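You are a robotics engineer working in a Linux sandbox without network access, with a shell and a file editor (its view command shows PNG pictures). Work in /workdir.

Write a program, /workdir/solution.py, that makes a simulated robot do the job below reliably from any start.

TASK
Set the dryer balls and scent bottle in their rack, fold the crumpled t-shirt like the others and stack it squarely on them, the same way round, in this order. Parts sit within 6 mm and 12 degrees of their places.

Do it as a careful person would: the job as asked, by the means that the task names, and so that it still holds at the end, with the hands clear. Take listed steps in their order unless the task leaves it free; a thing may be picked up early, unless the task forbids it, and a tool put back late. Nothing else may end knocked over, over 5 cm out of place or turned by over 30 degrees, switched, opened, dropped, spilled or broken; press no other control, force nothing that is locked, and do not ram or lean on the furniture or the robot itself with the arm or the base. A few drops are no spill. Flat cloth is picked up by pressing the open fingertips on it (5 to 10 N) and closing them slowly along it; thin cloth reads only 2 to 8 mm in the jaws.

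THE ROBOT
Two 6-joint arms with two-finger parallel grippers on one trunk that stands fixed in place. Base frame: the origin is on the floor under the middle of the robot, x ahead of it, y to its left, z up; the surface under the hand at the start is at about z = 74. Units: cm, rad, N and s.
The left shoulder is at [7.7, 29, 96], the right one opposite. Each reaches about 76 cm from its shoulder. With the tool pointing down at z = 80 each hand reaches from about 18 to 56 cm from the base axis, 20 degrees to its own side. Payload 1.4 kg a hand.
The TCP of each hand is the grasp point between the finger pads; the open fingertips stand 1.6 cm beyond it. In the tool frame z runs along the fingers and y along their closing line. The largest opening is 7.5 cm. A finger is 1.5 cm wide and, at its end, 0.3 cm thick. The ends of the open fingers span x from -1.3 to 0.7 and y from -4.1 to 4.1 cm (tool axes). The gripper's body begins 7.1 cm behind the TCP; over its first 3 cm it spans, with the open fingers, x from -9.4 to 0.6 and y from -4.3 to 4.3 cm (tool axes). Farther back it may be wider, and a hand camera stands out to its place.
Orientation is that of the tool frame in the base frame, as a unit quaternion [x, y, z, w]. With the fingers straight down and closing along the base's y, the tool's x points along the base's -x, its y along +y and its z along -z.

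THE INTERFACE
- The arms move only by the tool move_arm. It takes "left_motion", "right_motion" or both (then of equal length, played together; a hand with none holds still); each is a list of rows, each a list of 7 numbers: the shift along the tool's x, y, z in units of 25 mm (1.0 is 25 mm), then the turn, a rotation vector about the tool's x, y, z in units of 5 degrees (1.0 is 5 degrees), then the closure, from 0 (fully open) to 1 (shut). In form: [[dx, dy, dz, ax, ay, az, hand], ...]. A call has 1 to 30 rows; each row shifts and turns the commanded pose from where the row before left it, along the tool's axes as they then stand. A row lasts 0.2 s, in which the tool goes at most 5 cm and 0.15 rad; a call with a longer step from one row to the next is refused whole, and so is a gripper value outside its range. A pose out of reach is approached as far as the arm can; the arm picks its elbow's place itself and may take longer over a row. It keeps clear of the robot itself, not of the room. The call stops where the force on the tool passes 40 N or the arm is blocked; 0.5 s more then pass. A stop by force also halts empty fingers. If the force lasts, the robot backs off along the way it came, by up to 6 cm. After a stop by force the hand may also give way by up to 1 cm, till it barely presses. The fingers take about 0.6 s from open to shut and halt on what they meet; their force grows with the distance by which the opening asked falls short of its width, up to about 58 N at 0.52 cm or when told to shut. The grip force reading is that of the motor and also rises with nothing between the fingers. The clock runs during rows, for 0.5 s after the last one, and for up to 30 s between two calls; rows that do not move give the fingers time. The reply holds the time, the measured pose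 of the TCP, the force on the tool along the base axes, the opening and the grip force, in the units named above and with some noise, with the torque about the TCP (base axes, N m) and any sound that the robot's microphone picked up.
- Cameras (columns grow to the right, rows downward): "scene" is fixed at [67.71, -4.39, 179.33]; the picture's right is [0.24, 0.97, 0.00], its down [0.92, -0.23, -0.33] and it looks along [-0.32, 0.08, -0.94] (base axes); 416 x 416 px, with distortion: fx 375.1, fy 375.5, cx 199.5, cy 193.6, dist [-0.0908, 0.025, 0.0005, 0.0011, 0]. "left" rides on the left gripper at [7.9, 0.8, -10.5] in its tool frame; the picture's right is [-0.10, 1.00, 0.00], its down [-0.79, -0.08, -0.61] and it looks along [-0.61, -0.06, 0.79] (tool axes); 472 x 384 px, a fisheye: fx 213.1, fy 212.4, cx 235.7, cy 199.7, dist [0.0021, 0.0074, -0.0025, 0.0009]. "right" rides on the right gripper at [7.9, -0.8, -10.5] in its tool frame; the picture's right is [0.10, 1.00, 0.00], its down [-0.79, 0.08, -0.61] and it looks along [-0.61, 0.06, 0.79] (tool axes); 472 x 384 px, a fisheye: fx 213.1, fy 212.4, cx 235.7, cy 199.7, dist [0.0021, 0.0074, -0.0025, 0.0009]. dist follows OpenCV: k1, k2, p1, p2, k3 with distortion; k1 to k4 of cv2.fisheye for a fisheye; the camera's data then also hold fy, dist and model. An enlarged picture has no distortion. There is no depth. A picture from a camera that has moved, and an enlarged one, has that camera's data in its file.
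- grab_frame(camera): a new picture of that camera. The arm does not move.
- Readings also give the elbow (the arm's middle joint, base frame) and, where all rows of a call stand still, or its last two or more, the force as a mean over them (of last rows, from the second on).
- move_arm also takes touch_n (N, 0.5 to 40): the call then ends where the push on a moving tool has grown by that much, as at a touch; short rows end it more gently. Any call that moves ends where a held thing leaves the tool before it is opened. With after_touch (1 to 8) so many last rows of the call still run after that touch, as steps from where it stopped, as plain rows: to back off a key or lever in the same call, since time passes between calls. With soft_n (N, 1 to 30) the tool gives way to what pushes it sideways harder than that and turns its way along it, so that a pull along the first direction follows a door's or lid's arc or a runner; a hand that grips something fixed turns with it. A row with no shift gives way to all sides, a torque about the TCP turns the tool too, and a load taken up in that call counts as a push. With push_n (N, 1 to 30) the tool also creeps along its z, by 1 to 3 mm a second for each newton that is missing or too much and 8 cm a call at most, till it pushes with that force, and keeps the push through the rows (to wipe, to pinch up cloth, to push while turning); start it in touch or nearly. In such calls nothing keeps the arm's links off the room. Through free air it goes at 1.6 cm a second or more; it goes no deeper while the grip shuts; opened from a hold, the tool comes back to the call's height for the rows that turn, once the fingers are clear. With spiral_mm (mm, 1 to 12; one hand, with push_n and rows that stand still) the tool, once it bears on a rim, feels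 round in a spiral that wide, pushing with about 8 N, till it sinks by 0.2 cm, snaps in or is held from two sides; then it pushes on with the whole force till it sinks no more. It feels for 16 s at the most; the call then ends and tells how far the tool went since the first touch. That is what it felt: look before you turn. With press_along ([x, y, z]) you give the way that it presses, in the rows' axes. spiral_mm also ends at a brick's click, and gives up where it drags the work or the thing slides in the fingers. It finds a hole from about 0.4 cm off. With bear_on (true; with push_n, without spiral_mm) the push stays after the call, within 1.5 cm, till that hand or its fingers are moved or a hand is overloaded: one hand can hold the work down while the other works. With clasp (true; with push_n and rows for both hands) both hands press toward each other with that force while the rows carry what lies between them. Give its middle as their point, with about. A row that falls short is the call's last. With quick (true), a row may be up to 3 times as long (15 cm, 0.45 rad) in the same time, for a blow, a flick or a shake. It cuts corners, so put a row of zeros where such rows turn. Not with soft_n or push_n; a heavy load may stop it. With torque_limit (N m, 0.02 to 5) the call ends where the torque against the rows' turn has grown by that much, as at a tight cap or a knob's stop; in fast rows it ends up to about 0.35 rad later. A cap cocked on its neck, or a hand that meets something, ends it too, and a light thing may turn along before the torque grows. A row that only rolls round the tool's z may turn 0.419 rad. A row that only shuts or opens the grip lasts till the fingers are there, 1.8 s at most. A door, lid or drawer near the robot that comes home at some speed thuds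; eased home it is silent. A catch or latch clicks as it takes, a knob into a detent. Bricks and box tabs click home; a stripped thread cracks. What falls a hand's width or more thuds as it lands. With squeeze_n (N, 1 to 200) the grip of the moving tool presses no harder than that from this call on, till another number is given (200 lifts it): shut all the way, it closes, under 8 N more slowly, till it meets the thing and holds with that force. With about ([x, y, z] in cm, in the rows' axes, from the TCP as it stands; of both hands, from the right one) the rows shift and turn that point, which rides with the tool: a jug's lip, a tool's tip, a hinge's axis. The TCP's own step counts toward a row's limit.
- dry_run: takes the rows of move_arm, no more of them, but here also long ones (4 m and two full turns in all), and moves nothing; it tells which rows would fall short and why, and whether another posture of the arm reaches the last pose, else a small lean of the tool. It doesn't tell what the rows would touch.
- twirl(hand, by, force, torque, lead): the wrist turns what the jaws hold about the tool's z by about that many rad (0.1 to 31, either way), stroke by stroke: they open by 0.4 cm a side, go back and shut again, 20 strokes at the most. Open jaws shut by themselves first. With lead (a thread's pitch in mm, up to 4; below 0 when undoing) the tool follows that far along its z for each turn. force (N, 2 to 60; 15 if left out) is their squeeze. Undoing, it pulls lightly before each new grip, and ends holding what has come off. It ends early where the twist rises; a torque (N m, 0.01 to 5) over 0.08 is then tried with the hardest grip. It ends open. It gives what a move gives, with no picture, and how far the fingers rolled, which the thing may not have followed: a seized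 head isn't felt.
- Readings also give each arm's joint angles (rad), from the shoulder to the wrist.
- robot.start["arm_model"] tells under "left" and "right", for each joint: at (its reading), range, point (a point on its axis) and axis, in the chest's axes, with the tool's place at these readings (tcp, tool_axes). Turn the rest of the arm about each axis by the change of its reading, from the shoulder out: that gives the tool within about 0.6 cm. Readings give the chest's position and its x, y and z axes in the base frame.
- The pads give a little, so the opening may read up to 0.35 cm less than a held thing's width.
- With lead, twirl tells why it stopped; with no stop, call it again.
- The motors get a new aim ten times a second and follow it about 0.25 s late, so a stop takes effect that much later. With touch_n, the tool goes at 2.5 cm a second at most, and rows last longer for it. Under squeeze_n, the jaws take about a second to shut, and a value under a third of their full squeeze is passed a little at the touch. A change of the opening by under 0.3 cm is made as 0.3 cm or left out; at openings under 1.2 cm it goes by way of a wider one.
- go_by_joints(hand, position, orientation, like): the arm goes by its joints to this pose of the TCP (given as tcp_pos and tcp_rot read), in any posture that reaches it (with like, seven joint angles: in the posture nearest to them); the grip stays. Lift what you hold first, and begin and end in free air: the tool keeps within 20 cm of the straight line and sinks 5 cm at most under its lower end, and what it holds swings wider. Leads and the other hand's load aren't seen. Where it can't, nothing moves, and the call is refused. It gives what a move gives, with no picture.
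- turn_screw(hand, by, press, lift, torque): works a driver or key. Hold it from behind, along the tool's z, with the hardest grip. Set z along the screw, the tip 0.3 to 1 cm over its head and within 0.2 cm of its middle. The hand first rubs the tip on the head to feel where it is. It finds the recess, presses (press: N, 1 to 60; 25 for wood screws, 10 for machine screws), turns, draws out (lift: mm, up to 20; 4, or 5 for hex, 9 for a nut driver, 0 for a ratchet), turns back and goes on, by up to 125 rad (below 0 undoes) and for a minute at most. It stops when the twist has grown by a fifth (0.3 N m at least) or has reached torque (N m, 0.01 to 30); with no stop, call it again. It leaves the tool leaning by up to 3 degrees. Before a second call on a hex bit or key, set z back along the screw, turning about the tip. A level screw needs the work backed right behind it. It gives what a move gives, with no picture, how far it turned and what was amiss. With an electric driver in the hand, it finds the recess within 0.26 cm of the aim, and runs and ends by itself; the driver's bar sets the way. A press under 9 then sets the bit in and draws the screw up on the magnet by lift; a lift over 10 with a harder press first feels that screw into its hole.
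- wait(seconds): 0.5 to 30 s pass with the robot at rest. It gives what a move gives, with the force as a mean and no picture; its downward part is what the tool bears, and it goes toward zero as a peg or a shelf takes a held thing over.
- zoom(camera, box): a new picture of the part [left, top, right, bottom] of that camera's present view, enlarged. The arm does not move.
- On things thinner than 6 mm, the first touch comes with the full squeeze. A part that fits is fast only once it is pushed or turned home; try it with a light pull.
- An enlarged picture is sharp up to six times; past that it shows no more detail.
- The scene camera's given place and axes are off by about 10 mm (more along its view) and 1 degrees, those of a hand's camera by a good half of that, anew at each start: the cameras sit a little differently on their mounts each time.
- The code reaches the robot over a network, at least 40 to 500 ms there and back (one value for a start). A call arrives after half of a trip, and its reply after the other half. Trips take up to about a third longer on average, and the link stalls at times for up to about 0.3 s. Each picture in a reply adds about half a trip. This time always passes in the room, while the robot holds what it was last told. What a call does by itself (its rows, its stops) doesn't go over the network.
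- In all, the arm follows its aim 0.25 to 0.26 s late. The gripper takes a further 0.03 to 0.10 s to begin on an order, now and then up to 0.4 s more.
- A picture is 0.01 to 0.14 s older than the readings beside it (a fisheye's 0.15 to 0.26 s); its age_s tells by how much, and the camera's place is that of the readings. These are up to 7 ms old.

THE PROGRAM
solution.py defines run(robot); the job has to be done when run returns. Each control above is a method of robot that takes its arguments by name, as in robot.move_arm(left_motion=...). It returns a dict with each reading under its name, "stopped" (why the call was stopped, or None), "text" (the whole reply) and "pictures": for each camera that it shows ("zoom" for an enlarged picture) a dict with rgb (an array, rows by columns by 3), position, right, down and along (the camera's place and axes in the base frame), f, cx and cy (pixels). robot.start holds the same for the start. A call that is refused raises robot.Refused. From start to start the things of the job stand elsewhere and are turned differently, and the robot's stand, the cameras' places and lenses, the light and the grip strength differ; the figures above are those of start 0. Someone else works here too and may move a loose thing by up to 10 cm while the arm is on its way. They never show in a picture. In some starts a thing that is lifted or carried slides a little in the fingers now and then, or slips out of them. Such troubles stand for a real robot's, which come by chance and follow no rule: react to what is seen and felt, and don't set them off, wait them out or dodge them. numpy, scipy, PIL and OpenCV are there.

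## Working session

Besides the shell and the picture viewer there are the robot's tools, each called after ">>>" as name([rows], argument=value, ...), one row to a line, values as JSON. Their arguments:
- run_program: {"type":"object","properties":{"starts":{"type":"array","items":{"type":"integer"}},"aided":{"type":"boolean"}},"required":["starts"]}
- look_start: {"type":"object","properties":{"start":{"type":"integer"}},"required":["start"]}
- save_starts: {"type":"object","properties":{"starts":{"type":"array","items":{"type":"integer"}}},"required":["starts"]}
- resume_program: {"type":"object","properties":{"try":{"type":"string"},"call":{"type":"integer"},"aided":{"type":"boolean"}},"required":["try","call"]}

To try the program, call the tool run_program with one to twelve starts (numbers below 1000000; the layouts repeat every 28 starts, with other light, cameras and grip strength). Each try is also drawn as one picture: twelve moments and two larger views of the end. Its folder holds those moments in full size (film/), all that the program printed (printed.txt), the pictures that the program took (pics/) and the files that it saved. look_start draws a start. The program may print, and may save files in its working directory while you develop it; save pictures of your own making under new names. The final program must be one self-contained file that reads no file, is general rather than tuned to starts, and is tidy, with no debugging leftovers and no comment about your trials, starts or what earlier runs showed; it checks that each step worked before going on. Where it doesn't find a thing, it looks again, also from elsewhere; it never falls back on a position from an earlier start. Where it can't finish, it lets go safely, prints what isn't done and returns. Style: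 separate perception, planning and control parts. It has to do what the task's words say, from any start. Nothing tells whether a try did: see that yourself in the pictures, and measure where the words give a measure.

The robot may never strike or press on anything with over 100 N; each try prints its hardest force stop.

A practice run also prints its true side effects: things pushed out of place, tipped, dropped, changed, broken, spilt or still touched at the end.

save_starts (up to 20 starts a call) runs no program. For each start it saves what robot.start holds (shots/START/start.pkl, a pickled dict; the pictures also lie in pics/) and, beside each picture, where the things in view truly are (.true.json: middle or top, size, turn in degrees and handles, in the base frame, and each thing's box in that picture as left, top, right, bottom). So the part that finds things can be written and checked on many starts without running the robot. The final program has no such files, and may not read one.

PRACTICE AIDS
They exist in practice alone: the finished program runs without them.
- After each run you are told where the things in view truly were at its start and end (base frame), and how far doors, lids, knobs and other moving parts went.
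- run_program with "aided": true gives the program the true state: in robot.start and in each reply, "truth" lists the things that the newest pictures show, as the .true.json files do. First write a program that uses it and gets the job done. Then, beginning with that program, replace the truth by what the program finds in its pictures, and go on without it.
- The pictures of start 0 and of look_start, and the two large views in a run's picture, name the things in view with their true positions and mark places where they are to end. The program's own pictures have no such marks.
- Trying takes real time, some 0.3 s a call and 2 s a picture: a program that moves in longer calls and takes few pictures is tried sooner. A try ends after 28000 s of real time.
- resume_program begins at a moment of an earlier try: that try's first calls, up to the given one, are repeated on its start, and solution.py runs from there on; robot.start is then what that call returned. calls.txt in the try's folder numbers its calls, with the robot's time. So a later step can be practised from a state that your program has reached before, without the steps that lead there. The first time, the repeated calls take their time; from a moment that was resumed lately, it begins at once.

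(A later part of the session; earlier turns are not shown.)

```bash
cd /workdir && for s in 2 15 16 8 5; do echo "== $s"; awk '/ half \[/{f=1} f{print} /carried/{if(f)exit}' runs/061_start$s/log.txt | cut -c1-200 | tail -n +4; done
```

```text
== 2
284 417.4   pinch {'left': (array([ 28.9, -17.7]), 277, 31, 0.6), 'right': (array([ 32.8, -31.1]), 287, -24, 0.7)}
286 419.2    sight left [ 28.9 -17.7] guess [0.1 0.5 0. ] offset [0.2 0.3 0.5] 1.00
287 419.2    sight right [ 32.8 -31.1] guess [ 0.4  1.6 -0. ] offset [ 0.3  1.4 -0. ] 1.00
290 423.5    press 0 {'left': 'lag 2.6 F 9', 'right': 'lag 1.0 F 7'}
291 423.5    miss left [-0.1  0.6 -0. ] 1.00 z 74.7
292 423.5    miss right [ 0.2 -0.2  0. ] 0.93 z 74.0
293 430.3    shut [0.0, 0.25]
300 436.8    press 2 {'left': 'lag 1.8 F 6'}
301 436.8    miss left [-0.2 -0.  -0. ] 1.00 z 74.7
302 439.4    shut [0.4]
303 441.8    carried {'left': (array([ 0.1,  0.1, -1.2]), 0.4), 'right': (array([-0.1,  0.4, -0.3]), 0.22)}
== 15
308 538.8   pinch {'left': (array([ 33. , -18.5]), 274, 31, 0.6), 'right': (array([ 37.3, -30.8]), 294, -24, 0.7)}
310 540.9    sight left [ 33.  -18.5] guess [ 0.8  0.5 -0. ] offset [0.1 0.8 0.3] 1.00
311 540.9    sight right [ 37.3 -30.8] guess [ 1.1  1.  -0. ] offset [0.9 0.7 0.1] 1.00
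315 548.0    press 1 {'left': 'lag 2.8 F 10', 'right': 'lag 1.2 F 6'}
316 548.0    miss left [ 0. -0.  0.] 1.00 z 74.6
317 548.0    miss right [-0.  -0.3 -0. ] 0.87 z 73.9
318 555.9    shut [0.0, 0.2]
327 566.7    press 2 {'left': 'lag 1.7 F 5'}
328 566.7    miss left [-1.1 -0.2  0. ] 1.00 z 74.6
335 575.9    press 2 {'left': 'lag 1.7 F 5'}
336 575.9    miss left [ 0. -0.  0.] 1.00 z 74.7
337 579.5    shut [0.25]
338 582.2    carried {'left': (array([ 0.3,  0. , -0.2]), 0.25), 'right': (array([ 0.2,  0.4, -0.6]), 0.2)}
== 16
313 481.8   pinch {'left': (array([ 33.3, -17.5]), 271, 31, 0.6), 'right': (array([ 35.9, -30.4]), 281, -24, 0.7)}
315 483.7    sight left [ 33.3 -17.5] guess [ 1.9 -0.1 -0. ] offset [ 0.6  0.  -0.7] 1.00
316 483.7    sight right [ 35.9 -30.4] guess [ 0.7  0.1 -0. ] offset [ 0.5 -0.4  0.2] 1.00
321 490.3    press 1 {'left': 'lag 3.0 F 11', 'right': 'lag 1.2 F 8'}
322 490.3    miss left [ 0.1  0.8 -0. ] 0.95 z 73.9
323 490.3    miss right [-0.1 -0.4  0. ] 1.00 z 74.1
330 498.8    press 2 {'left': 'lag 1.7 F 5'}
331 498.8    miss left [ 0.   0.6 -0. ] 1.00 z 73.9
332 505.2    shut [0.02, 0.22]
340 513.4    press 2 {'left': 'lag 1.7 F 7'}
341 513.4    miss left [ 0.   0.1 -0. ] 1.00 z 74.0
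342 516.9    shut [0.26]
343 519.3    carried {'left': (array([-0.1,  0.3, -1.4]), 0.24), 'right': (array([ 0. ,  0.3, -0.4]), 0.22)}
== 8
314 464.8   pinch {'left': (array([ 28.9, -10.4]), 272, 38, 0.5), 'right': (array([ 31.3, -22.2]), 282, -24, 0.6)}
316 466.7    sight left [ 28.9 -10.4] guess [0.2 0.3 0. ] offset [-0.2 -0.5  0.3] 0.90
317 466.7    sight right [ 31.3 -22.2] guess [ 0.8  1.9 -0. ] offset [ 0.4  1.1 -0.2] 1.00
323 473.8    press 1 {'left': 'lag 1.9 F 13', 'right': 'lag 1.0 F 8'}
324 473.8    miss left [ 0.   0.4 -0. ] 1.00 z 74.7
325 473.8    miss right [-0.1  0.2 -0. ] 0.93 z 73.4
326 480.9    shut [0.0, 0.0]
333 488.3    press 2 {'left': 'lag 1.5 F 4', 'right': 'lag 1.2 F 8'}
334 488.3    miss left [-0.1  0.4 -0. ] 0.96 z 74.9
335 488.3    miss right [-0.7  0.2 -0. ] 1.00 z 73.3
336 492.5    shut [0.0, 0.22]
343 499.7    press 1 {'left': 'lag 1.3 F 8'}
344 499.7    miss left [-0.3 -0.1  0. ] 0.92 z 75.0
345 503.2    shut [0.38]
346 505.5    carried {'left': (array([ 0.1,  0.2, -1. ]), 0.35), 'right': (array([ 0.1,  0.2, -0.4]), 0.22)}
== 5
398 645.1   pinch {'left': (array([ 30.1, -28.6]), 300, 38, 0.4), 'right': (array([ 36.4, -40.1]), 300, -31, 0.6)}
400 647.1    sight left [ 30.1 -28.6] guess [-0.8 -0.4  0. ] offset [ 0.9 -2.7  0. ] 0.86
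401 647.1    sight right [ 36.4 -40.1] guess [-0.3  1.9 -0. ] offset [-0.8  2.3 -0. ] 1.00
405 653.1    press 1 {'left': 'lag 4.5 F 8', 'right': 'lag 1.4 F 6'}
406 653.1    miss left [0.1 0.  0. ] 0.94 z 75.8
407 653.1    miss right [ 0.3 -0.2  0. ] 1.00 z 73.9
408 657.0    shut [0.14, 0.22]
409 659.7    carried {'left': (array([-0.5,  0.8,  0.4]), 0.14), 'right': (array([-0.4,  0.4, -0.1]), 0.22)}
```

```bash
cd /workdir && cat dev/hv.py; cat src/d_plan.py | sed -n 1,150p
```

```text
# hv.py RUN/START:call,call ... : the pictures at these calls
exec(open('/workdir/dev/lib.py').read())
import sys
ims=[]; o=dict(n='4',c='100,120,380,384',s='1.35')
for a in sys.argv[1:]:
    if '=' in a: o[a[0]]=a[2:]; continue
for a in sys.argv[1:]:
    if '=' in a: continue
    r,ks=a.split(':')
    for k in map(int,ks.split(',')):
        v=getview(r,k); im=v.rgb; l,t,rr,b=map(int,o['c'].split(','))
        im=im[t:b,l:rr] if im.shape[1]==472 else cv2.resize(im,(rr-l,b-t),interpolation=cv2.INTER_AREA)
        s=float(o['s']); im=cv2.resize(im,None,fx=s,fy=s,interpolation=cv2.INTER_CUBIC); im=(255*(im/255.)**.7).astype(np.uint8)
        cv2.putText(im,f'{r}:{k}',(4,14),0,.45,(255,255,0)); ims.append(im)
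cam.save('a',cam.grid(ims,min(int(o['n']),len(ims))))
# ----------------------------------------------------------------------------------------------
# Planning
# ----------------------------------------------------------------------------------------------

SAFE_Z = 87.5
PARKING = {"left": ((20.0, 57.0, 96.0), 60.0), "right": ((25.0, -50.0, 96.0), -46.0)}
EXTRA_LEANS = sorted(range(-56, 104, 2), key=abs)
MOST_TILT = 50
TILTS = sorted(range(-40, MOST_TILT, 4), key=abs)
BALL_HOLD = np.array([-0.3, 0.0, 0.3])
BOTTLE_HOLD, BOTTLE_WAIST, BOTTLE_SLANTS = np.array([-0.3, 0.0, 0.0]), 4.0, (14, 8)
FALLEN_HOLD, FALLEN_WAIST = np.array([-0.3, 0.0, 0.8]), 2.6
FINGER_POINTS = np.array([(-1.1, 1.4), (0.5, 1.4), (0.4, -0.5), (-2.6, -0.5), (0.4, -2.5), (-2.0, -2.5), (-4.5, -2.5),
                          (0.4, -5.0), (-3.2, -5.0), (-7.0, -5.0)])

Grip = namedtuple("Grip", "score pose tilt")


def shifted(pose, shift):
    return Pose(pose.pos + shift, pose.rot)


def raised(pose, height):
    return shifted(pose, (0.0, 0.0, height))


def solve(hand, point, hold, margin=0.06):
    """The pose that brings the tool's point hold to a place, with as little lean as the arm needs, or None."""
    heading = bearing(hand, point)
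    for extra in EXTRA_LEANS:
        rot = attitude(heading, extra * unit(heading))
        pose = Pose(point - rot @ hold, rot)
        if reachable(hand, pose, margin):
            return pose
    return None


def easings(leans, turns, dodges):
    """Ways to make a pose easier, the mildest first: strain, more lean outward, less roll, and a step ahead."""
    return sorted((abs(lean) + 1.5 * turn + 12.0 * abs(dodge), lean, turn, dodge)
                  for lean, turn, dodge in itertools.product(leans, turns, dodges))


def eased(hand, point, yaw, lean, hold, ways):
    """The strains and the poses that bring the tool's point hold to a place, eased in these ways."""
    heading = bearing(hand, point)
    out, rolled = unit(heading), math.copysign(1.0, wrap(yaw - heading))
    for strain, extra, turn, dodge in ways:
        rot = attitude(yaw - rolled * turn, lean + extra * out)
        yield strain, Pose(point + (dodge, 0.0, 0.0) - rot @ hold, rot)


FINE_EASINGS = easings(EXTRA_LEANS, range(0, 25, 3), (0.0, 1.0, 2.5, 4.5))


def blend(hand, start, end, shares, polar=False, margin=0.03):
    """Poses between two poses, turning the way that the wrist can; with polar, on an arc round the arm's axis."""
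    (yaw, lean), (end_yaw, end_lean) = yaw_and_lean(start.rot), yaw_and_lean(end.rot)
    heading, end_heading = bearing(hand, start.pos), bearing(hand, end.pos)
    turn = wrap(end_heading - heading) + wrap(end_yaw - end_heading) - wrap(yaw - heading)
    poses = []
    for share in shares:
        point = start.pos + share * (end.pos - start.pos)
        if polar:
            out = (1 - share) * stretch(hand, start.pos) + share * stretch(hand, end.pos)
            point[:2] = arm_base(hand) + out * unit(heading + share * wrap(end_heading - heading))
        ways = eased(hand, point, yaw + share * turn, lean + share * (end_lean - lean), np.zeros(3), FINE_EASINGS)
        poses.append(next((pose for _, pose in ways if reachable(hand, pose, margin)), None))
        if poses[-1] is None:
            raise Trouble(f"the {hand} arm cannot reach {np.round(point)}")
    return poses


def rows_between(poses):
    """The shifts and turns of move_arm that lead through the poses."""
    return np.array([np.append((b.pos - a.pos) @ a.rot / 2.5, Rotation.from_matrix(a.rot.T @ b.rot).as_rotvec(degrees=True) / 5)
                     for a, b in zip(poses, poses[1:])])


def weave(starts, paths, step, margin=0.03):
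    """For each hand its pose at every row; the hands pass the poses of their paths together."""
    tracks = {hand: [starts[hand]] for hand in paths}
    for ends in zip(*paths.values()):
        count = 1
        while True:
            shares = np.arange(1, count + 1) / count
            legs = {hand: blend(hand, tracks[hand][-1], end, shares, margin=margin) for hand, end in zip(paths, ends)}
            rows = np.vstack([rows_between(tracks[hand][-1:] + leg) for hand, leg in legs.items()])
            excess = max(length(rows[:, :3]).max() * 2.5 / step, length(rows[:, 3:]).max() * 5 / 8.2)
            if excess <= 1:
                break
            count = max(count + 1, int(count * min(excess, 2.0 if count > 1 else 60.0)))
            if count > 90 and margin > -0.02:
                return weave(starts, paths, step, margin - 0.03)
            if count > 90:
                raise Trouble("no smooth way for the arm")
        for hand, leg in legs.items():
            tracks[hand] += leg * bool(excess > 0.001)
    return tracks


def route(hand, start, end, height=SAFE_Z, aside=0.0):
    """A path that rises clear of the things on the table, swings round the arm's axis, so far to its own side, and comes down.

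    Close to the robot's stand, the hand first draws away from it."""
    away = np.array([np.clip(23.0 - start.pos[0], 0.0, 4.0) * (start.pos[2] < SAFE_Z - 3.0), 0.0, 0.0])
    above_start, above_end = (raised(pose, max(0.0, height - pose.pos[2])) for pose in (shifted(start, away), end))
    ends = [shifted(pose, (0.0, SIDE[hand] * np.clip(44.0 - SIDE[hand] * pose.pos[1], 0.0, aside), 0.0))
            for pose in (above_start, above_end)]
    swing = blend(hand, *ends, (0.0, 0.25, 0.5, 0.75, 1.0)[int(not aside):], polar=True)
    return [shifted(start, away + 0.2 * (above_start.pos - start.pos - away)), above_start] + swing + [above_end] * bool(aside) + [end]


def least_gap(starts, legs):
    """The least space between the arms while they go from these poses through the legs of paths."""
    poses, gaps = dict(starts), []
    for paths in legs:
        tracks = weave(poses, paths, 4.5)
        for row in zip(*tracks.values()):
            poses.update(zip(tracks, row))
            gaps.append(arm_gap(poses["left"], poses["right"]))
    return min(gaps)


def passage(starts, goals, height=SAFE_Z):
    """The legs of paths that take the hands to their goals clear of each other: together or in turn, straight or round the outside."""
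    enough = min(4.0, *(arm_gap(poses["left"], poses["right"]) - 0.3 for poses in (starts, {**starts, **goals})))
    orders = [[tuple(goals)]] + [[(hand,) for hand in order] for order in itertools.permutations(goals) if len(goals) > 1]
    options = []
    for aside, order in itertools.product((0.0, 7.0), orders):
        try:
            legs = [{hand: route(hand, starts[hand], goals[hand], height, aside) for hand in hands} for hands in order]
            options.append((least_gap(starts, legs), legs))
        except Trouble:
            if not options:
                raise
        if options[-1][0] > enough:
            break
    if len(options) > 1: log('   passage', [round(float(g), 1) for g, _ in options], 'enough %.1f' % enough)  #D
    return max(options, key=first)[1]


def park_pose(hand):
    place, yaw = PARKING[hand]
    return Pose(np.array(place), attitude(yaw))


def lookout(hand, point, distance=15.0):
    """A pose from which the hand's camera has a free view round a point."""
    for extra in range(0, 30, 3):
```

```bash
cd /workdir && awk '$1<=215' runs/061_start12/log.txt | cut -c1-230 | head -120
```

```text
  6   4.8 rack [53.4 25.9] 320.0 0.613644003868103
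  8   9.8 rack close [55.7 26.1 75.3] 0.85 scene [53.7 26.3 71.5] true-seen [-0.2 -0.1 -0.4]
 19  14.7 bottle candidates [(1.2, [37.0, -26.0], np.float64(1.0)), (0.63, [31.0, -42.0], np.float64(1.0)), (0.54, [30.0, -4.0], np.float64(1.0))]
 19  14.7 survey [ 30.8  91.  -68.8  42.2] balls 6 [0 0 0 0 0 0] [ 36.7 -26.4  74. ]
 21  25.1 bottle right [ 36.7 -26.4  74. ] tilt 0 score 1.6 seen [-0.7  1.  -0.2] 0.86 true-seen [-0.2  0.3  3.4]
 35  48.8 bottle left [37.8  2.  74. ] tilt 20 score 1.2 seen [-0.6 -1.   0. ] 0.95 true-seen [0.3 0.6 3.2]
 41  59.1    socket tilt 34 14 score 0.9 foot [ 0.9 -0.   3.7]
 43  59.9    way [-0.9 -0.6 -5.5] slid [-0.1 -0.1 -0.2] up [-0.2 -0.   1. ] 0.97 0.98 TRUE middle-socket [-0.2  0.4  5.4] tilt 14
 45  62.1    way [-0.9 -0.3 -2.4] slid [-0.  -0.1 -0.1] up [-0.2 -0.   1. ] 0.97 0.97 TRUE middle-socket [-0.4  0.2  2.3] tilt 14
 49  66.9    down [ 0.8  0.  -0.3] [-4.1, 0.2, 2.8]
 54  73.0    swept 5 [-0.2 -0.1 -1.2] [6.6, 0.5, 1.8]
 55  73.0    way [-1.4 -0.4 -0.3] slid [-1.5 -0.1  0.4] up [-0.5 -0.1  0.8] 0.91 0.95 TRUE middle-socket [-1.  -0.3 -1.1] tilt 20
 55  73.0    right True slack 2.6
 60  78.4    socket: top [ 0.2 -0.1  5.5] [-0.1 -0.   1. ] 0.89 0.94 TRUE middle-socket [-0.  -0.2 -1.3] tilt 0
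 63  83.2    cap offset [0.3 0.1] 1.00 0.96 TRUE middle-socket [-0.  -0.2 -1.3] tilt 0
 65  89.8 ball left [32.5 -7.4] tilt 0 score 1.6 seen [-0.9  1.1  0.4] 0.98 1 true-seen [ 0.5  0.1 -0.4]
 74 103.5    seat 5 tilt 20 score 0.7 err [ 0.2 -0.   1. ] vs plan [ 0.3  0.1 -1. ]
 79 110.0 ball left [53.4  7.1] tilt 16 score 1.3 seen [-0.8  0.3  0.2] 0.98 1 true-seen [ 0.1  0.1 -0.2]
 89 124.3    seat 3 tilt 0 score 1.2 err [ 0.4 -0.1  0.8] vs plan [-0.9  0.3  0.3]
 94 131.5 ball left [47.7 -5.7] tilt 20 score 1.2 seen [-1.   0.5  0.3] 0.98 1 true-seen [ 0.2  0.4 -0.3]
103 145.0    seat 4 tilt 4 score 0.7 err [-0.  -0.   1.1] vs plan [ 0.5  0.  -1.2]
108 151.9 ball left [60.2 -3.9] tilt 40 score 0.8 seen [-1.   0.2  0.3] 0.97 1 true-seen [ 0.   0.3 -0.3]
119 166.9    seat 1 tilt 0 score 1.4 err [ 0.2 -0.1  0.6] vs plan [-0.4  0.2 -0.7]
124 174.0 ball left [66.8  7.6] tilt 44 score 0.7 seen [-0.9 -0.1  0.3] 0.98 1 true-seen [ 0.1  0.3 -0.3]
132 186.9    seat 2 tilt 0 score 0.3 err [ 0.2 -0.   0.2] vs plan [-0.5  0.4 -0.6]
138 196.7 ball right [ 44.  -29.7] tilt 0 score -0.2 seen [-1.5  1.2  0.7] 0.94 1 true-seen [ 0.2  0.3 -0.7]
151 220.2 ball left [37.8  0. ] tilt 0 score 1.6 seen [-2.1  1.8  0. ] 0.46 0 true-seen [16.8 15.5  0.9]
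151 220.2 PRINT Racking a ball: the ball is not where it was.
158 225.5 survey [ 30.8  91.  -68.8  42.2] balls 1 [0 1 1 1 1 1] [61.6 34.2 74.5]
160 228.9 ball right [ 29.4 -46.6] tilt 0 score 1.5 seen [0.8 0.2 2.1] 0.22 0 true-seen [22.3 63.7 -1.2]
160 228.9 PRINT Racking a ball: the ball is not where it was.
164 231.4 survey [ 30.8  91.  -68.8  42.2] balls 1 [0 1 1 1 1 1] [61.6 34.2 74.5]
166 237.1 ball left [28.  -0.1] tilt 0 score 1.6 seen [ 2.3 -1.2 -0.5] 0.29 0 true-seen [22.1 18.6  1.4]
166 237.1 PRINT Racking a ball: the ball is not where it was.
172 242.2 survey [ 30.8  91.  -68.8  42.2] balls 1 [0 1 1 1 1 1] [61.6 34.2 74.5]
174 249.1 ball left [28.1  0. ] tilt 0 score 1.3 seen [-0.9  3.   0.9] 0.32 0 true-seen [25.3 14.3  0. ]
174 249.1 PRINT Racking a ball: the ball is not where it was.
181 254.8 survey [ 30.8  91.  -68.8  42.2] balls 1 [0 1 1 1 1 1] [61.6 34.2 74.5]
183 259.2 ball right [ 29.4 -46.6] tilt 0 score 1.4 seen [-2.4 -2.8  2.3] 0.47 0 true-seen [25.5 66.7 -1.4]
183 259.2 PRINT Racking a ball: the ball is not where it was.
190 262.5 survey [ 30.8  91.  -68.8  42.2] balls 1 [0 1 1 1 1 1] [61.6 34.2 74.5]
192 267.6 ball right [ 29.4 -46.6] tilt 0 score 1.4 seen [ 0.7 -2.7  2. ] 0.29 0 true-seen [22.4 66.6 -1.1]
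192 267.6 PRINT Racking a ball: the ball is not where it was.
208 289.6 survey [ 30.8  91.  -68.8  42.2] balls 1 [0 1 1 1 1 1] [61.6 34.2 74.5]
211 296.8 ball right [ 48.8 -62.2] tilt 16 score -0.4 seen [0.9 2.3 4. ] 0.47 0 true-seen [ 2.8 77.3 -3.1]
211 296.8 PRINT Racking a ball: the ball is not where it was.
```

```bash
cd /workdir && sed -n 1,330p src/g_job.py
```

```text
# ----------------------------------------------------------------------------------------------
# The job
# ----------------------------------------------------------------------------------------------

HOVER = 7.0
BALL_FORCE, BOTTLE_FORCE = 20.0, 50.0


class Workplace:
    """The robot, and what is known about the things on its table."""

    def __init__(self, robot):
        self.arms = Arms(robot)
        self.eyes = Eyes(robot, self.arms)
        self.table = self.rack = self.bottle = self.pile = None
        self.balls, self.filled, self.bottle_seated = [], np.zeros(len(SEATS), bool), False
        self.bottle_axis, self.bottle_handled = UP, False
        self.cloth, self.false_bottles, self.false_balls = np.zeros((0, 2)), [], []

    def window(self):
        """Middle and half size of the table's top."""
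        near, far, right, left = self.table
        return np.array([near + far, right + left]) / 2, np.array([far - near, left - right]) / 2 + 2

    def views(self):
        """Views of the table: first from the scene camera, then from the hands, from one place after the other."""
        self.arms.park()
        yield self.eyes.scene()
        middle = min(self.window()[0][0], 50.0)
        for y in (25.0, 0.0, -25.0, -50.0):
            yield self.eyes.zoom(np.array([middle, y]), 32.0)
        for hand, sides in (("right", (-50.0, -15.0, -70.0)), ("left", (10.0, 40.0))):
            for y in sides:
                self.arms.travel({hand: lookout(hand, (middle, max(y, self.table.left - 108.0), TABLE_Z), 25.0)})
                yield self.eyes.hand(hand)
            self.arms.park()

    def find_table_and_rack(self):
        """Finds both, and tunes the scene camera to the left arm by a close look at the rack."""
        self.arms.park()
        self.table = find_table(self.eyes.scene())
        for view in self.views():
            rack, match = find_rack(view, *self.window(), range(0, 360, 3), 0.3)
            view = self.eyes.zoom(rack.origin, 20.0)
            rack, match = find_rack(view, rack.origin, 8.0, range(0, 360, 2))
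            log('rack', rack.origin, rack.heading, match)  #D
            if match < 0.28:
                continue
            middle, turn, _ = fit_edges(view, rack_edges(view, rack, filled_seats(view, rack)), at(rack.origin, RACK_Z),
                                        (0.8, 0.8, 2.0, 0.01, 0.01, 0.03), 0.3)
            rack = Frame(rack.origin, rack.heading + angle_of(turn[:, 0]))
            self.arms.park(["right"])
            self.arms.travel({"left": lookout("left", at(rack.origin, RACK_Z))})
            view = self.eyes.hand("left")
            close, _ = find_rack(view, rack.origin, 6.0, rack.heading + np.arange(-8, 9, 2))
            guesses = [Frame(origin, rack.heading) for origin in (close.origin, rack.origin)]
            seen, turn, match = max((fit_rack(view, guess, filled_seats(view, guess), (0.0, 0.0)) for guess in guesses), key=last)
            way = (seen - view.tool.pos) @ turn
            log('rack close', view.tool.pos + way, '%.2f' % match, 'scene', middle, tr('rack', view.tool.pos + way))  #D
            if match > 0.5:
                self.rack = Frame(view.tool.pos + way, rack.heading)
                self.eyes.offset += at(self.rack.origin, RACK_Z) - middle
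                self.arms.park()
                self.table = find_table(self.eyes.scene())
                return
        raise Trouble("the rack was not found")

    def look_at_rack(self):
        """Finds the rack anew, with the arms out of the way. Gives the view."""
        self.arms.park()
        view = self.eyes.zoom(self.rack.origin, 27.0)
        self.rack, _ = find_rack(view, self.rack.origin, 13.0, self.rack.heading + np.arange(-60, 61, 1.5))
        self.filled = filled_seats(view, self.rack)
        return view

    def look_at_socket(self):
        """How much it looks like the bottle standing at its socket and like it lying near, and its cap's offset or None."""
        scene = self.look_at_rack()
        socket = at(self.rack.world(SOCKET), RACK_Z - SOCKET_DEPTH)
        close = self.eyes.zoom(socket, 11.0)
        standing, lying = (max(map(first, sightings), default=0.0) for sightings in
                           (upright_bottles(close, socket, 2.5, floor=socket[2]), fallen_bottles(close, socket, 9.0, RACK_Z)))
        log('   cap offset', cap_offset(scene, self.rack, self.filled), '%.2f %.2f' % (standing, lying), tb())  #D
        return standing, lying, cap_offset(scene, self.rack, self.filled)

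    def look_for_balls(self):
        self.balls = []
        for view in self.views():
            if not self.balls:
                plan = Plan(view, *self.window(), TABLE_Z + 2, 0.5)
                self.cloth = plan.xy[::3, ::3][cloth_mask(plan)[::3, ::3]] if not view.fisheye else self.cloth
            known = [*at(np.reshape(self.balls, (-1, 2)), BALL_Z), *at(self.rack.world(SEATS[self.filled]), SEATED_BALL_Z)]
            self.balls += [ball for ball in find_balls(view, self.table, *self.window())
                           if all(view.miss(at(ball, BALL_Z), other) > (4.5 if view.fisheye else 3.3) for other in known)
                           and sum(length(ball - other) < 2.0 for other in self.false_balls) < 3]
            if len(self.balls) + self.filled.sum() >= len(SEATS):
                return

    def look_for_bottle(self):
        def free(xy):
            clear = on_table(self.table, xy, -1.0) & (xy[..., 1] < self.table.left - 2) & (self.rack.distance(xy, RACK_SIZE) > 0.5)
            for ball in self.balls:
                clear &= length(xy - ball) > 3.0
            return clear

        self.bottle = None
        for view in self.views():
            found = []
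            for foot, _ in find_bottle(view, *self.window(), free):
                found += upright_bottles(view if view.fisheye else self.eyes.zoom(foot, 8.0), foot, 3.0, free)
            for foot, axis, _ in find_fallen_bottle(view, *self.window()) * self.bottle_handled:
                middle = foot + BOTTLE_HEIGHT / 2 * axis
                if on_table(self.table, middle[:2], -1.0):
                    floor = RACK_Z if self.rack.distance(middle, RACK_SIZE) < 0 else TABLE_Z
                    found += fallen_bottles(view if view.fisheye else self.eyes.zoom(middle, 9.0), middle, 7.0, floor)
            found = [(score - 0.2 * sum(length(foot - other) < 2.0 for other in self.false_bottles), foot, up) for score, foot, up in found]
            log('bottle candidates', [(round(m, 2), p[:2].round().tolist(), u[2]) for m, p, u in sorted(found, key=first)[::-1][:3]])  #D
            if found and max(found, key=first)[0] > 0.72:
                _, self.bottle, self.bottle_axis = max(found, key=first)
                return

    def look_at_pile(self, distance=20.0):
        """Finds the pile from above, in the readings of the right arm. Gives whether it is there."""
        self.arms.park(["left"])
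        self.arms.travel({"right": lookout("right", at(self.pile.origin, PILE_Z), distance)})
        view = self.eyes.hand("right")
        pile, likeness = find_duck(view, self.pile.origin, 14.0, PILE_Z)
        if likeness < 0.6:
            return False
        for _ in range(2):
            middle, turn, match = fit_pile(view, pile, (0.0, 0.0), (1.5, 1.5, 1.0, 0.07, 0.07, 0.1))
            pile = Frame(middle, pile.heading + angle_of(turn[:, 0]))
        self.pile = Frame(view.tool.pos + (middle - view.tool.pos) @ turn, pile.heading)
        log('pile', self.pile.origin, '%.1f match %.2f %.2f' % (self.pile.heading, likeness, match), tp(self.pile))  #D
        return match > 0.7

    def overlook_pile(self):
        """The right hand's view of the pile from high above."""
        self.arms.travel({"right": overlook("right", at(self.pile.origin, PILE_Z))})
        return self.eyes.hand("right")

    def find_pile(self):
        for view in self.views():
            middle, half = self.window()
            self.pile, likeness = find_duck(view, middle - (0.0, 15.0), half + (0.0, 15.0), PILE_Z)
            if likeness > 0.7 and self.look_at_pile():
                return
        raise Trouble("the pile of folded shirts was not found")

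    def look_at_shirt(self):
        """The shirt's silhouette, with the arms out of the way."""
        best = None
        for view in self.views():
            shirt = find_shirt(view, *self.window(), self.pile)
            if shirt and not view.fisheye:
                reach = length(shirt.rim - shirt.centre).max() + 3.0
                shirt = find_shirt(self.eyes.zoom(shirt.centre, reach), shirt.centre, reach + 3.0, self.pile)
            if shirt and shirt.whole:
                return shirt
            best = max(best, shirt, key=lambda found: found.area if found else 0.0)
        if best is None:
            raise Trouble("the shirt was not found")
        return best

    def obstacles(self, but=None):
        """All that stands on the table, but for the thing at one place."""
        top = np.moveaxis(np.mgrid[-5.6:5.7:1.6, -11.2:11.3:1.6], 0, -1)
        things = [posts(self.balls, BALL_Z + BALL_RADIUS, BALL_RADIUS),
                  posts(self.rack.world(SEATS[self.filled]), SEATED_BALL_Z + BALL_RADIUS, BALL_RADIUS)]
        if self.bottle is not None:
            height = self.bottle[2] + max(BOTTLE_HEIGHT * self.bottle_axis[2], BOTTLE_RADIUS) + 0.5
            line = self.bottle[:2] + np.outer((0.0, 3.0, 6.0), self.bottle_axis[:2])
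            things += [posts(line, height, BOTTLE_RADIUS + 0.6)] * (but is not self.bottle)
        things = np.vstack(things)
        if but is not None:
            things = things[length(things[:, :2] - but[:2]) > 1.0]
        if self.pile is not None:
            things = np.vstack([things, posts(self.pile.world(spaced(FOLDED_OUTLINE, 1.6)[0] * 0.9), PILE_Z, 1.0)])
        return np.vstack([things, posts(self.rack.world(top), RACK_Z - 0.8, 1.0), posts(self.cloth, TABLE_Z + 3.5, 0.6)])


class Racking:
    """Sets the balls and the bottle in the rack."""

    def __init__(self, place):
        self.place, self.arms, self.eyes = place, place.arms, place.eyes
        self.tilts, self.residuals, self.failed = {}, [], []
        self.held_foot, self.held_up, self.bottle_on_rack = None, None, False

    def run(self):
        """Gives what is left undone."""
        place, failures = self.place, {"ball": 0, "bottle": 0}
        for _ in range(14):
            place.look_at_rack()
            place.look_for_balls()
            if not self.bottle_on_rack and failures["bottle"] < 5:
                place.look_for_bottle()
            log('survey', np.array(place.table), 'balls', len(place.balls), place.filled * 1, place.bottle)  #D
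            steps = [("ball", seat, SEATS[seat]) for seat in np.flatnonzero(~place.filled)] * (failures["ball"] < 9)
            steps += [("bottle", None, SOCKET)] * (place.bottle is not None and not place.bottle_seated and failures["bottle"] < 5)
            steps = [step for step in steps if place.balls or step[0] == "bottle"]
            if not steps:
                break
            steps.sort(key=lambda step: (failures[step[0]] // 2, step[0] == "ball", -stretch("left", place.rack.world(step[2]))))
            for kind, seat, _ in steps:
                try:
                    if kind == "bottle" and place.bottle_axis[2] < 0.5:
                        self.stand_bottle_up()
                        break
                    if kind == "bottle":
                        self.seat_bottle()
                    elif place.balls:
                        self.seat_ball(seat)
                except Trouble as trouble:
                    print(f"Racking a {kind}: {trouble}.")
                    failures[kind] += 1
                    self.put_down_all()
                    break
        if self.residuals:
            self.eyes.offset[:2] += np.median(self.residuals, axis=0)
        self.residuals, place.cloth = [], np.zeros((0, 2))
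        empty = int((~place.filled).sum())
        place.balls = [ball for ball in place.balls if on_table(place.table, ball)][:empty]
        return [f"{empty} of the balls not in the rack"] * (empty > 0) + ["the bottle not in the rack"] * (not place.bottle_seated)

    def mend(self):
        """Looks whether all is still in the rack, and puts back what is not. Gives what is left undone."""
        place = self.place
        for _ in range(2):
            standing, _, offset = place.look_at_socket()
            seated = place.bottle_seated and standing > 0.7 and (offset is None or length(offset) < 1.2)
            if seated and place.filled.all():
                return []
        place.bottle_seated = self.bottle_on_rack = seated
        return self.run()

    def put_down_all(self):
        """Sets down whatever a hand still holds, on a free spot or else where it is."""
        arms = self.arms
        for hand in SIDE:
            try:
                if arms.closure[hand] == 1 and arms.opening(hand) > 1.0:
                    self.set_aside(hand)
                elif arms.closure[hand] > 0:
                    arms.shift({hand: (0, 0, max(0.0, SAFE_Z - arms.aim[hand].pos[2]))})
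                    arms.set_opening([hand], FULL_OPENING)
            except Trouble as trouble:
                print(f"Putting a thing down: {trouble}.")
                arms.let_go_gently()
                arms.closure[hand] = 0.0

    def set_aside(self, hand):
        """Sets the held ball or bottle down where both hands reach it. Gives that spot."""
        obstacles, options = self.place.obstacles(), []
        for spot in relay_spots(self.place.table, obstacles)[::3]:
            if self.arms.opening(hand) > 3.5:
                grip = best_grip(hand, at(spot, BALL_Z + 0.3), BALL_HOLD, 6.4, obstacles)
            else:
                grip = best_grip(hand, at(spot, TABLE_Z + BOTTLE_WAIST), BOTTLE_HOLD, 4.0, obstacles, [self.tilts[hand]])
            options += [(grip.score - 0.01 * len(options), grip.pose, spot)] if grip else []
        if not options:
            raise Trouble("there is no free spot on the table")
        _, pose, spot = max(options, key=first)
        self.set_down(hand, pose)
        return spot

    def set_down(self, hand, pose):
        self.arms.travel({hand: raised(pose, 3.0)})
        self.arms.settle({hand: pose.pos + (0, 0, 3.0)}, 0.6, 1)
        self.arms.shift({hand: (0, 0, -3.4 if self.arms.opening(hand) > 3.5 else -4.6)}, 1.0)
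        self.let_go(hand)

    def let_go(self, hand):
        self.arms.set_opening([hand], self.arms.opening(hand) + 0.7)
        self.arms.set_opening([hand], min(self.arms.opening(hand) + 1.2, 6.4))
        self.arms.shift({hand: (0, 0, HOVER)})
        self.arms.closure[hand] = 0.0

    def check_hold(self, hand, width):
        if abs(self.arms.opening(hand) - width) > 0.6:
            raise Trouble(f"nothing is held: the {hand} hand reads {self.arms.opening(hand)} cm")

    def sight_hole(self, hand, spot):
        """The hand's view, where it shows a hole of the rack, and the turn that levels it. Follows a rack that has moved."""
        for last_look in (False, True):
            view = self.eyes.hand(hand)
            free = view.screens
            view.screens = free + [(view.tool.pos, view.opening / 2 + 0.6)]
            hole, turn, match = fit_rack(view, self.place.rack, self.place.filled, spot)
            view.screens = free
            if match < .6: log('   rack match %.2f' % match)  #D
            if match > (0.4 if last_look else 0.5):
                return view, hole, turn
            if not last_look:
                pose, before = self.arms.aim[hand], self.place.rack.world(spot)
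                self.place.look_at_rack()
                self.arms.travel({hand: shifted(raised(pose, 1.5), at(self.place.rack.world(spot) - before, 0.0))})
        raise Trouble("the rack is not seen from the hand")

    # The balls

    def choose_ball(self):
        """The hand and the ball that are easiest, the left hand being the one that reaches the rack."""
        options = []
        for hand, (index, ball) in itertools.product(SIDE, enumerate(self.place.balls)):
            grip = best_grip(hand, at(ball, BALL_Z), BALL_HOLD, FULL_OPENING, self.place.obstacles(ball), failed=self.failed)
            if grip:
                doubt = sum(length(ball - other) < 2.0 for other in self.place.false_balls) + (not on_table(self.place.table, ball))
                options.append((grip.score - 0.55 * (hand == "right") - doubt, hand, index, grip))
        if not options:
            raise Trouble("no ball is in reach")
        return max(options, key=first)[1:]

    def take_ball(self, hand, index, grip):
        place, arms = self.place, self.arms
        expected, leeway = place.balls.pop(index), 3.3 + 1.2 * min(len(self.failed), 2)
        self.failed.append(grip.pose)
        arms.park([OTHER[hand]])
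        arms.travel({hand: raised(grip.pose, HOVER)})
        view = self.eyes.hand(hand)
        near = [ball for ball in find_balls(view, place.table, expected, 7.0) if length(ball - expected) < leeway]
        centre, match = fit_ball(view, at(min(near, key=lambda ball: length(ball - expected), default=expected), BALL_Z))
        log('ball', hand, expected, 'tilt', grip.tilt, 'score %.1f' % grip.score, 'seen', centre - at(expected, BALL_Z), '%.2f' % match, len(near), tr('dryer', centre))  #D
        seated = (length(place.rack.world(SEATS[place.filled]) - centre[:2]) < 2.2).any()
        if match < (0.28 if near else 0.6) or length(centre[:2] - expected) > leeway or seated:
            place.false_balls += [expected] * int(not near or seated)
            raise Trouble("the ball is not where it was")
        self.residuals.append(centre[:2] - expected)
        target = centre - arms.pose(hand).rot @ BALL_HOLD
        arms.shift({hand: target + 4.0 * UP - arms.pose(hand).pos})
```

```bash
cd /workdir && sed -n 330,420p src/g_job.py; sed -n 136,152p runs/061_start12/calls.txt; sed -n 150,251p src/d_plan.py
```

```text
        arms.shift({hand: target + 4.0 * UP - arms.pose(hand).pos})
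        arms.settle({hand: target + 4.0 * UP}, 0.4, 2, (1, 1, 0))
        centre, match = fit_ball(self.eyes.hand(hand), centre)
        if match < .7 or length(centre - arms.pose(hand).rot @ BALL_HOLD - target) > .8: log('   again', centre - arms.pose(hand).rot @ BALL_HOLD - target, '%.2f' % match)  #D
        if match < 0.25:
            raise Trouble("the ball has gone")
        target = centre - arms.pose(hand).rot @ BALL_HOLD
        arms.settle({hand: target}, 0.45, 1, (1, 1, 0))
        arms.shift({hand: target - arms.pose(hand).pos}, 2.0)
        arms.settle({hand: target}, 0.6, 2, (0, 0, 1))
        arms.shut([hand], BALL_FORCE)
        self.check_hold(hand, 2 * BALL_RADIUS - 0.25)
        self.failed.pop()

    def seat_ball(self, seat):
        place, arms = self.place, self.arms
        hand, index, grip = self.choose_ball()
        if hand == "right":
            self.take_ball(hand, index, grip)
            spot = self.set_aside(hand)
            place.balls.append(spot)
            hand, index = "left", -1
            grip = best_grip(hand, at(spot, BALL_Z), BALL_HOLD, FULL_OPENING, place.obstacles(spot))
        put = best_grip(hand, at(place.rack.world(SEATS[seat]), SEATED_BALL_Z + 0.3), BALL_HOLD, 6.4, place.obstacles())
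        if put is None or grip is None:
            raise Trouble("the seat is out of reach")
        self.take_ball(hand, index, grip)
        arms.travel({hand: raised(put.pose, 5.5)})
        self.check_hold(hand, 2 * BALL_RADIUS - 0.25)
        view, hole, turn = self.sight_hole(hand, SEATS[seat])
        way = (hole - view.tool.pos - view.tool.rot @ BALL_HOLD) @ turn
        target = view.tool.pos + way + (SEATED_BALL_Z - RACK_Z + 0.3) * UP
        arms.shift({hand: target + (0, 0, 2.5) - arms.pose(hand).pos})
        arms.settle({hand: target}, 0.4, 2, (1, 1, 0))
        arms.shift({hand: target - arms.pose(hand).pos}, 1.5)
        if arms.load(hand) < 3.0:
            arms.settle({hand: target + 0.4 * UP}, 0.6, 1, (0, 0, 1))
        log('   seat', seat, 'tilt', put.tilt, 'score %.1f' % put.score, 'err', arms.pose(hand).pos - target, 'vs plan', target - put.pose.pos)  #D
        self.check_hold(hand, 2 * BALL_RADIUS - 0.25)
        self.let_go(hand)
        place.filled[seat] = True

    # The bottle

    def take_bottle(self, hand, grip):
        place, arms = self.place, self.arms
        self.failed.append(grip.pose)
        arms.park([OTHER[hand]])
        arms.travel({hand: raised(grip.pose, HOVER)})
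        view = self.eyes.hand(hand)
        guesses = [foot for foot, _ in find_bottle(view, place.bottle, 4.0)[:2]] + [place.bottle]
        foot, up, match = max((fit_bottle(view, guess, 0.7) for guess in guesses), key=last)
        log('bottle', hand, place.bottle, 'tilt', grip.tilt, 'score %.1f' % grip.score, 'seen', foot - place.bottle, '%.2f' % match, tr('bottle', foot))  #D
        if match < 0.65:
            place.false_bottles.append(place.bottle)
            self.bottle_on_rack = False
            raise Trouble("the bottle is not where it was")
        self.tilts[hand] = grip.tilt
        self.grasp_bottle(hand, foot, up)
        self.failed.pop()

    def stand_bottle_up(self):
        """Takes the fallen bottle across its body, turns the hand by a right angle and sets the bottle on its foot."""
        place, arms = self.place, self.arms
        foot, axis, obstacles = place.bottle, place.bottle_axis, place.obstacles(place.bottle)
        plans = [(righting_grips(hand, foot + FALLEN_WAIST * axis, axis, spot, obstacles, self.failed), hand)
                 for spot in relay_spots(place.table, obstacles)[::6] for hand in SIDE]
        plans = [(*plan, hand) for plan, hand in plans if plan]
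        if not plans:
            raise Trouble("the fallen bottle is out of reach")
        _, take, put, hand = max(plans, key=first)
        self.failed.append(take.pose)
        arms.park([OTHER[hand]])
        arms.travel({hand: raised(take.pose, HOVER)})
        view = self.eyes.hand(hand)
        guesses = find_fallen_bottle(view, foot + BOTTLE_HEIGHT / 2 * axis, 7.0, foot[2] - BOTTLE_RADIUS)[:2] + [(foot, axis, None)]
        foot, axis, match = max((fit_bottle(view, guess, 0.6, way, 0.12) for guess, way, _ in guesses), key=last)
        log('fallen', hand, place.bottle, place.bottle_axis, 'tilt', take.tilt, 'score %.1f' % take.score, 'seen', foot - place.bottle, axis, '%.2f' % match, tr('bottle', foot + 3.2 * axis))  #D
        if match < 0.55 or axis @ place.bottle_axis < 0.9:
            place.false_bottles.append(place.bottle)
            raise Trouble("the fallen bottle is not where it was")
        self.tilts[hand] = put.tilt
        self.grasp_bottle(hand, foot, axis, FALLEN_WAIST, FALLEN_HOLD, 0.45)
        self.set_down(hand, put.pose)

    def grasp_bottle(self, hand, foot, up, waist=BOTTLE_WAIST, hold=BOTTLE_HOLD, least_match=0.6):
        """Comes down on the bottle in two steps, looking at it after each, and shuts."""
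        place, arms = self.place, self.arms
        place.bottle, place.bottle_axis, place.bottle_handled, self.bottle_on_rack = None, UP, True, False
        arms.plan_opening([hand], 6.0 if up[2] > 0.5 else 5.0)
        for height in (4.5, 0.0):
136 194.3 s move_arm
137 196.7 s move_arm
138 197.2 s grab_frame
139 198.3 s move_arm
140 198.9 s grab_frame
141 200.0 s move_arm
142 202.4 s move_arm
143 206.1 s move_arm
144 206.8 s move_arm
145 208.2 s move_arm
146 209.6 s move_arm
147 210.4 s move_arm
148 211.6 s move_arm
149 215.7 s move_arm
150 220.2 s move_arm
151 220.7 s grab_frame
152 225.5 s move_arm
    for extra in range(0, 30, 3):
        pose = solve(hand, np.array(point), (3.0, 0.0, distance + extra), 0.1)
        if pose is not None and pose.pos[2] > SAFE_Z - 1:
            return pose
    out = unit(bearing(hand, point))
    return Pose(at(arm_base(hand) + 50 * out, 98.0), attitude(bearing(hand, point), 36 * out))


def overlook(hand, point):
    """A pose that holds the hand's camera high and as straight above a point as the arm allows."""
    out, yaw = unit(bearing(hand, point)), bearing(hand, point) - 100.0 * SIDE[hand]
    for back, lean in itertools.product(range(0, 30, 2), range(0, 41, 8)):
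        rot = attitude(yaw, lean * out - 9.0 * unit(yaw))
        pose = Pose(point + at(-back * out, 32.0) - rot @ HAND_CAMERA, rot)
        if reachable(hand, pose, 0.1):
            return pose
    return lookout(hand, point, 25.0)


def posts(places, top, radius):
    """Upright obstacles with round tops, as rows of x, y, the height of the top's centre and the radius."""
    places = np.reshape(places, (-1, 2))
    return np.column_stack([places, np.full(len(places), top - radius), np.full(len(places), radius)])


def clearance(pose, opening, obstacles):
    """The least gap between the hand and the obstacles or, but for the fingers, the table."""
    fingers = np.vstack([np.insert(FINGER_POINTS, 1, side * (opening / 2 + 0.25), axis=1) for side in (-1, 1)])
    body, body_radii = (values[1:] for values in hand_balls(pose))
    points = np.vstack([pose.pos + fingers @ pose.rot.T, body])
    radii = np.append(np.full(len(fingers), 0.3), body_radii + 0.5)
    gaps = np.hypot(length(points[:, None, :2] - obstacles[:, :2]), np.maximum(points[:, 2:] - obstacles[:, 2], 0))
    return min((gaps - radii[:, None] - obstacles[:, 3]).min(initial=9.0), (body[:, 2] - body_radii).min() - TABLE_Z)


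def grip_poses(hand, point, hold, yaws, tilts, rise=7.0):
    """For each yaw, the pose with the first of these tilts about the closing line that the arm reaches with ease."""
    out = at(unit(bearing(hand, point)), 0.0)
    for yaw in yaws:
        for tilt in tilts:
            rot = attitude(yaw, tilt * unit(yaw))
            pose = Pose(point - rot @ hold, rot)
            if all(reachable(hand, shifted(pose, s)) for s in (out - (0, 0, 1), -out, (0, 0, rise))):
                yield pose, yaw, tilt
                break


def alike(pose, others):
    """How many of the other poses are much like this one."""
    return sum(length(pose.pos - other.pos) < 3.0 and np.trace(pose.rot.T @ other.rot) > 2.7 for other in others)


def best_grip(hand, point, hold, opening, obstacles, tilts=TILTS, failed=()):
    """The grip at a point that keeps best clear of the obstacles and of failed poses, with little tilt and roll, or None."""
    heading, grips = bearing(hand, point), []
    for pose, yaw, tilt in grip_poses(hand, point, hold, heading + np.arange(-100, 101, 10), tilts):
        cramped = 0.2 * max(0.0, 4.5 - body_gap(pose)) + 1.2 * max(0.0, finger_overlap(pose, opening) + 1.8)
        ease = -0.02 * abs(tilt) - 0.003 * abs(yaw - heading) - 0.6 * alike(pose, failed) - cramped
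        grips.append(Grip(min(clearance(pose, opening, obstacles), 1.6) + ease, pose, tilt))
    return max(grips, key=first, default=None)


def bottle_grips(hand, source, target, obstacles, failed, slants=(0,)):
    """The score and the grips that take the upright bottle from one foot point to another, or None.

    It arrives with one of the slants, rather the first, and the wrist should be able to set it upright there."""
    pairs = []
    for tilt in TILTS:
        take = best_grip(hand, source + BOTTLE_WAIST * UP, BOTTLE_HOLD, 6.0, obstacles, [tilt], failed)
        for slant in slants * bool(take):
            put = tilt + slant <= MOST_TILT and best_grip(hand, target + BOTTLE_WAIST * UP, BOTTLE_HOLD, 4.0, obstacles, [tilt + slant], failed)
            if put:
                yaw = yaw_and_lean(put.pose.rot)[0]
                stiff = sum(not reachable(hand, Pose(put.pose.pos - UP, attitude(yaw, (tilt + more) * unit(yaw))), 0.03)
                            for more in range(0, slant, 4))
                pairs.append((min(take.score, put.score + 0.02 * slant) - 0.5 * stiff - 0.08 * (slants[0] - slant), take, put))
    return max(pairs, key=first, default=None)


def righting_grips(hand, body, axis, spot, obstacles, failed):
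    """The score and the grips that take a fallen bottle by its body and stand it on a spot, or else lay it there crosswise, or None."""
    pairs, crosswise = [], bearing(hand, spot) + np.array([90.0, -90.0])
    for turn, tilt, upright in ((0, -40, 50), (180, 44, -46), *itertools.product((0, 180), (0, 24, -24, 40), [None])):
        if upright:
            put = best_grip(hand, at(spot, TABLE_Z + FALLEN_WAIST), FALLEN_HOLD, 4.0, obstacles, [upright])
        else:
            poses = grip_poses(hand, at(spot, TABLE_Z + 2.0), FALLEN_HOLD, crosswise, [tilt])
            put = next((Grip(min(clearance(pose, 5.0, obstacles), 1.0) - 2.0, pose, tilt) for pose, _, _ in poses), None)
        for pose, _, _ in grip_poses(hand, body, FALLEN_HOLD, [angle_of(axis) + turn], [tilt] * bool(put)):
            score = min(clearance(pose, 5.0, obstacles), 1.0) + put.score - 0.6 * alike(pose, failed)
            pairs.append((score, Grip(score, pose, tilt), put))
    return max(pairs, key=first, default=None)


def relay_spots(table, obstacles):
    """Free places on the table that both hands reach, the best first."""
    spots = np.moveaxis(np.mgrid[max(table.near + 7, 30):56:2, -20:21:2], 0, -1).reshape(-1, 2)
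    room = (length(spots[:, None] - obstacles[:, :2]) - obstacles[:, 3]).min(axis=1)
    cost = np.maximum(np.maximum(stretch("left", spots), stretch("right", spots)), 44) - 4 * np.minimum(room, 8)
    return spots[np.argsort(cost)][:40]
```

View /workdir/runs/061_start12/film.png

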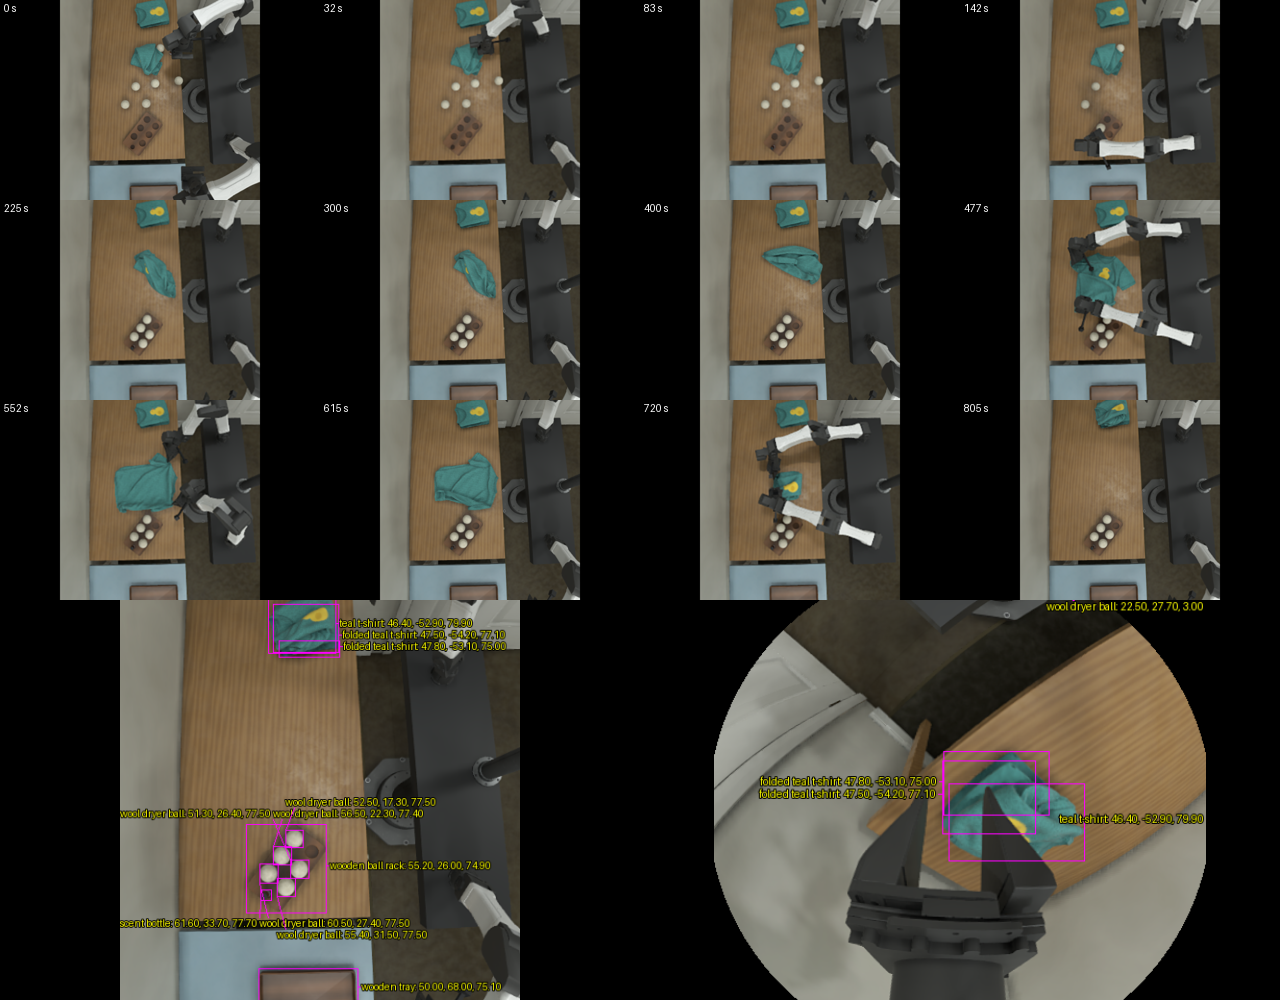

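```bash
cd /workdir && python dev/hv.py 061/12:138,140,151 c=0,0,472,384 s=1.3 n=3; grep -h " ball \(left\|right\)" runs/06[01]_start*/log.txt | awk '{for(i=1;i<=NF;i++) if($i=="score") print $(i+1)}' | sort -n | head -12 | tr '\n' ' '
```

```text
-3.6 -0.4 -0.2 -0.1 0.0 0.4 0.6 0.6 0.6 0.6 0.7 0.7 
```

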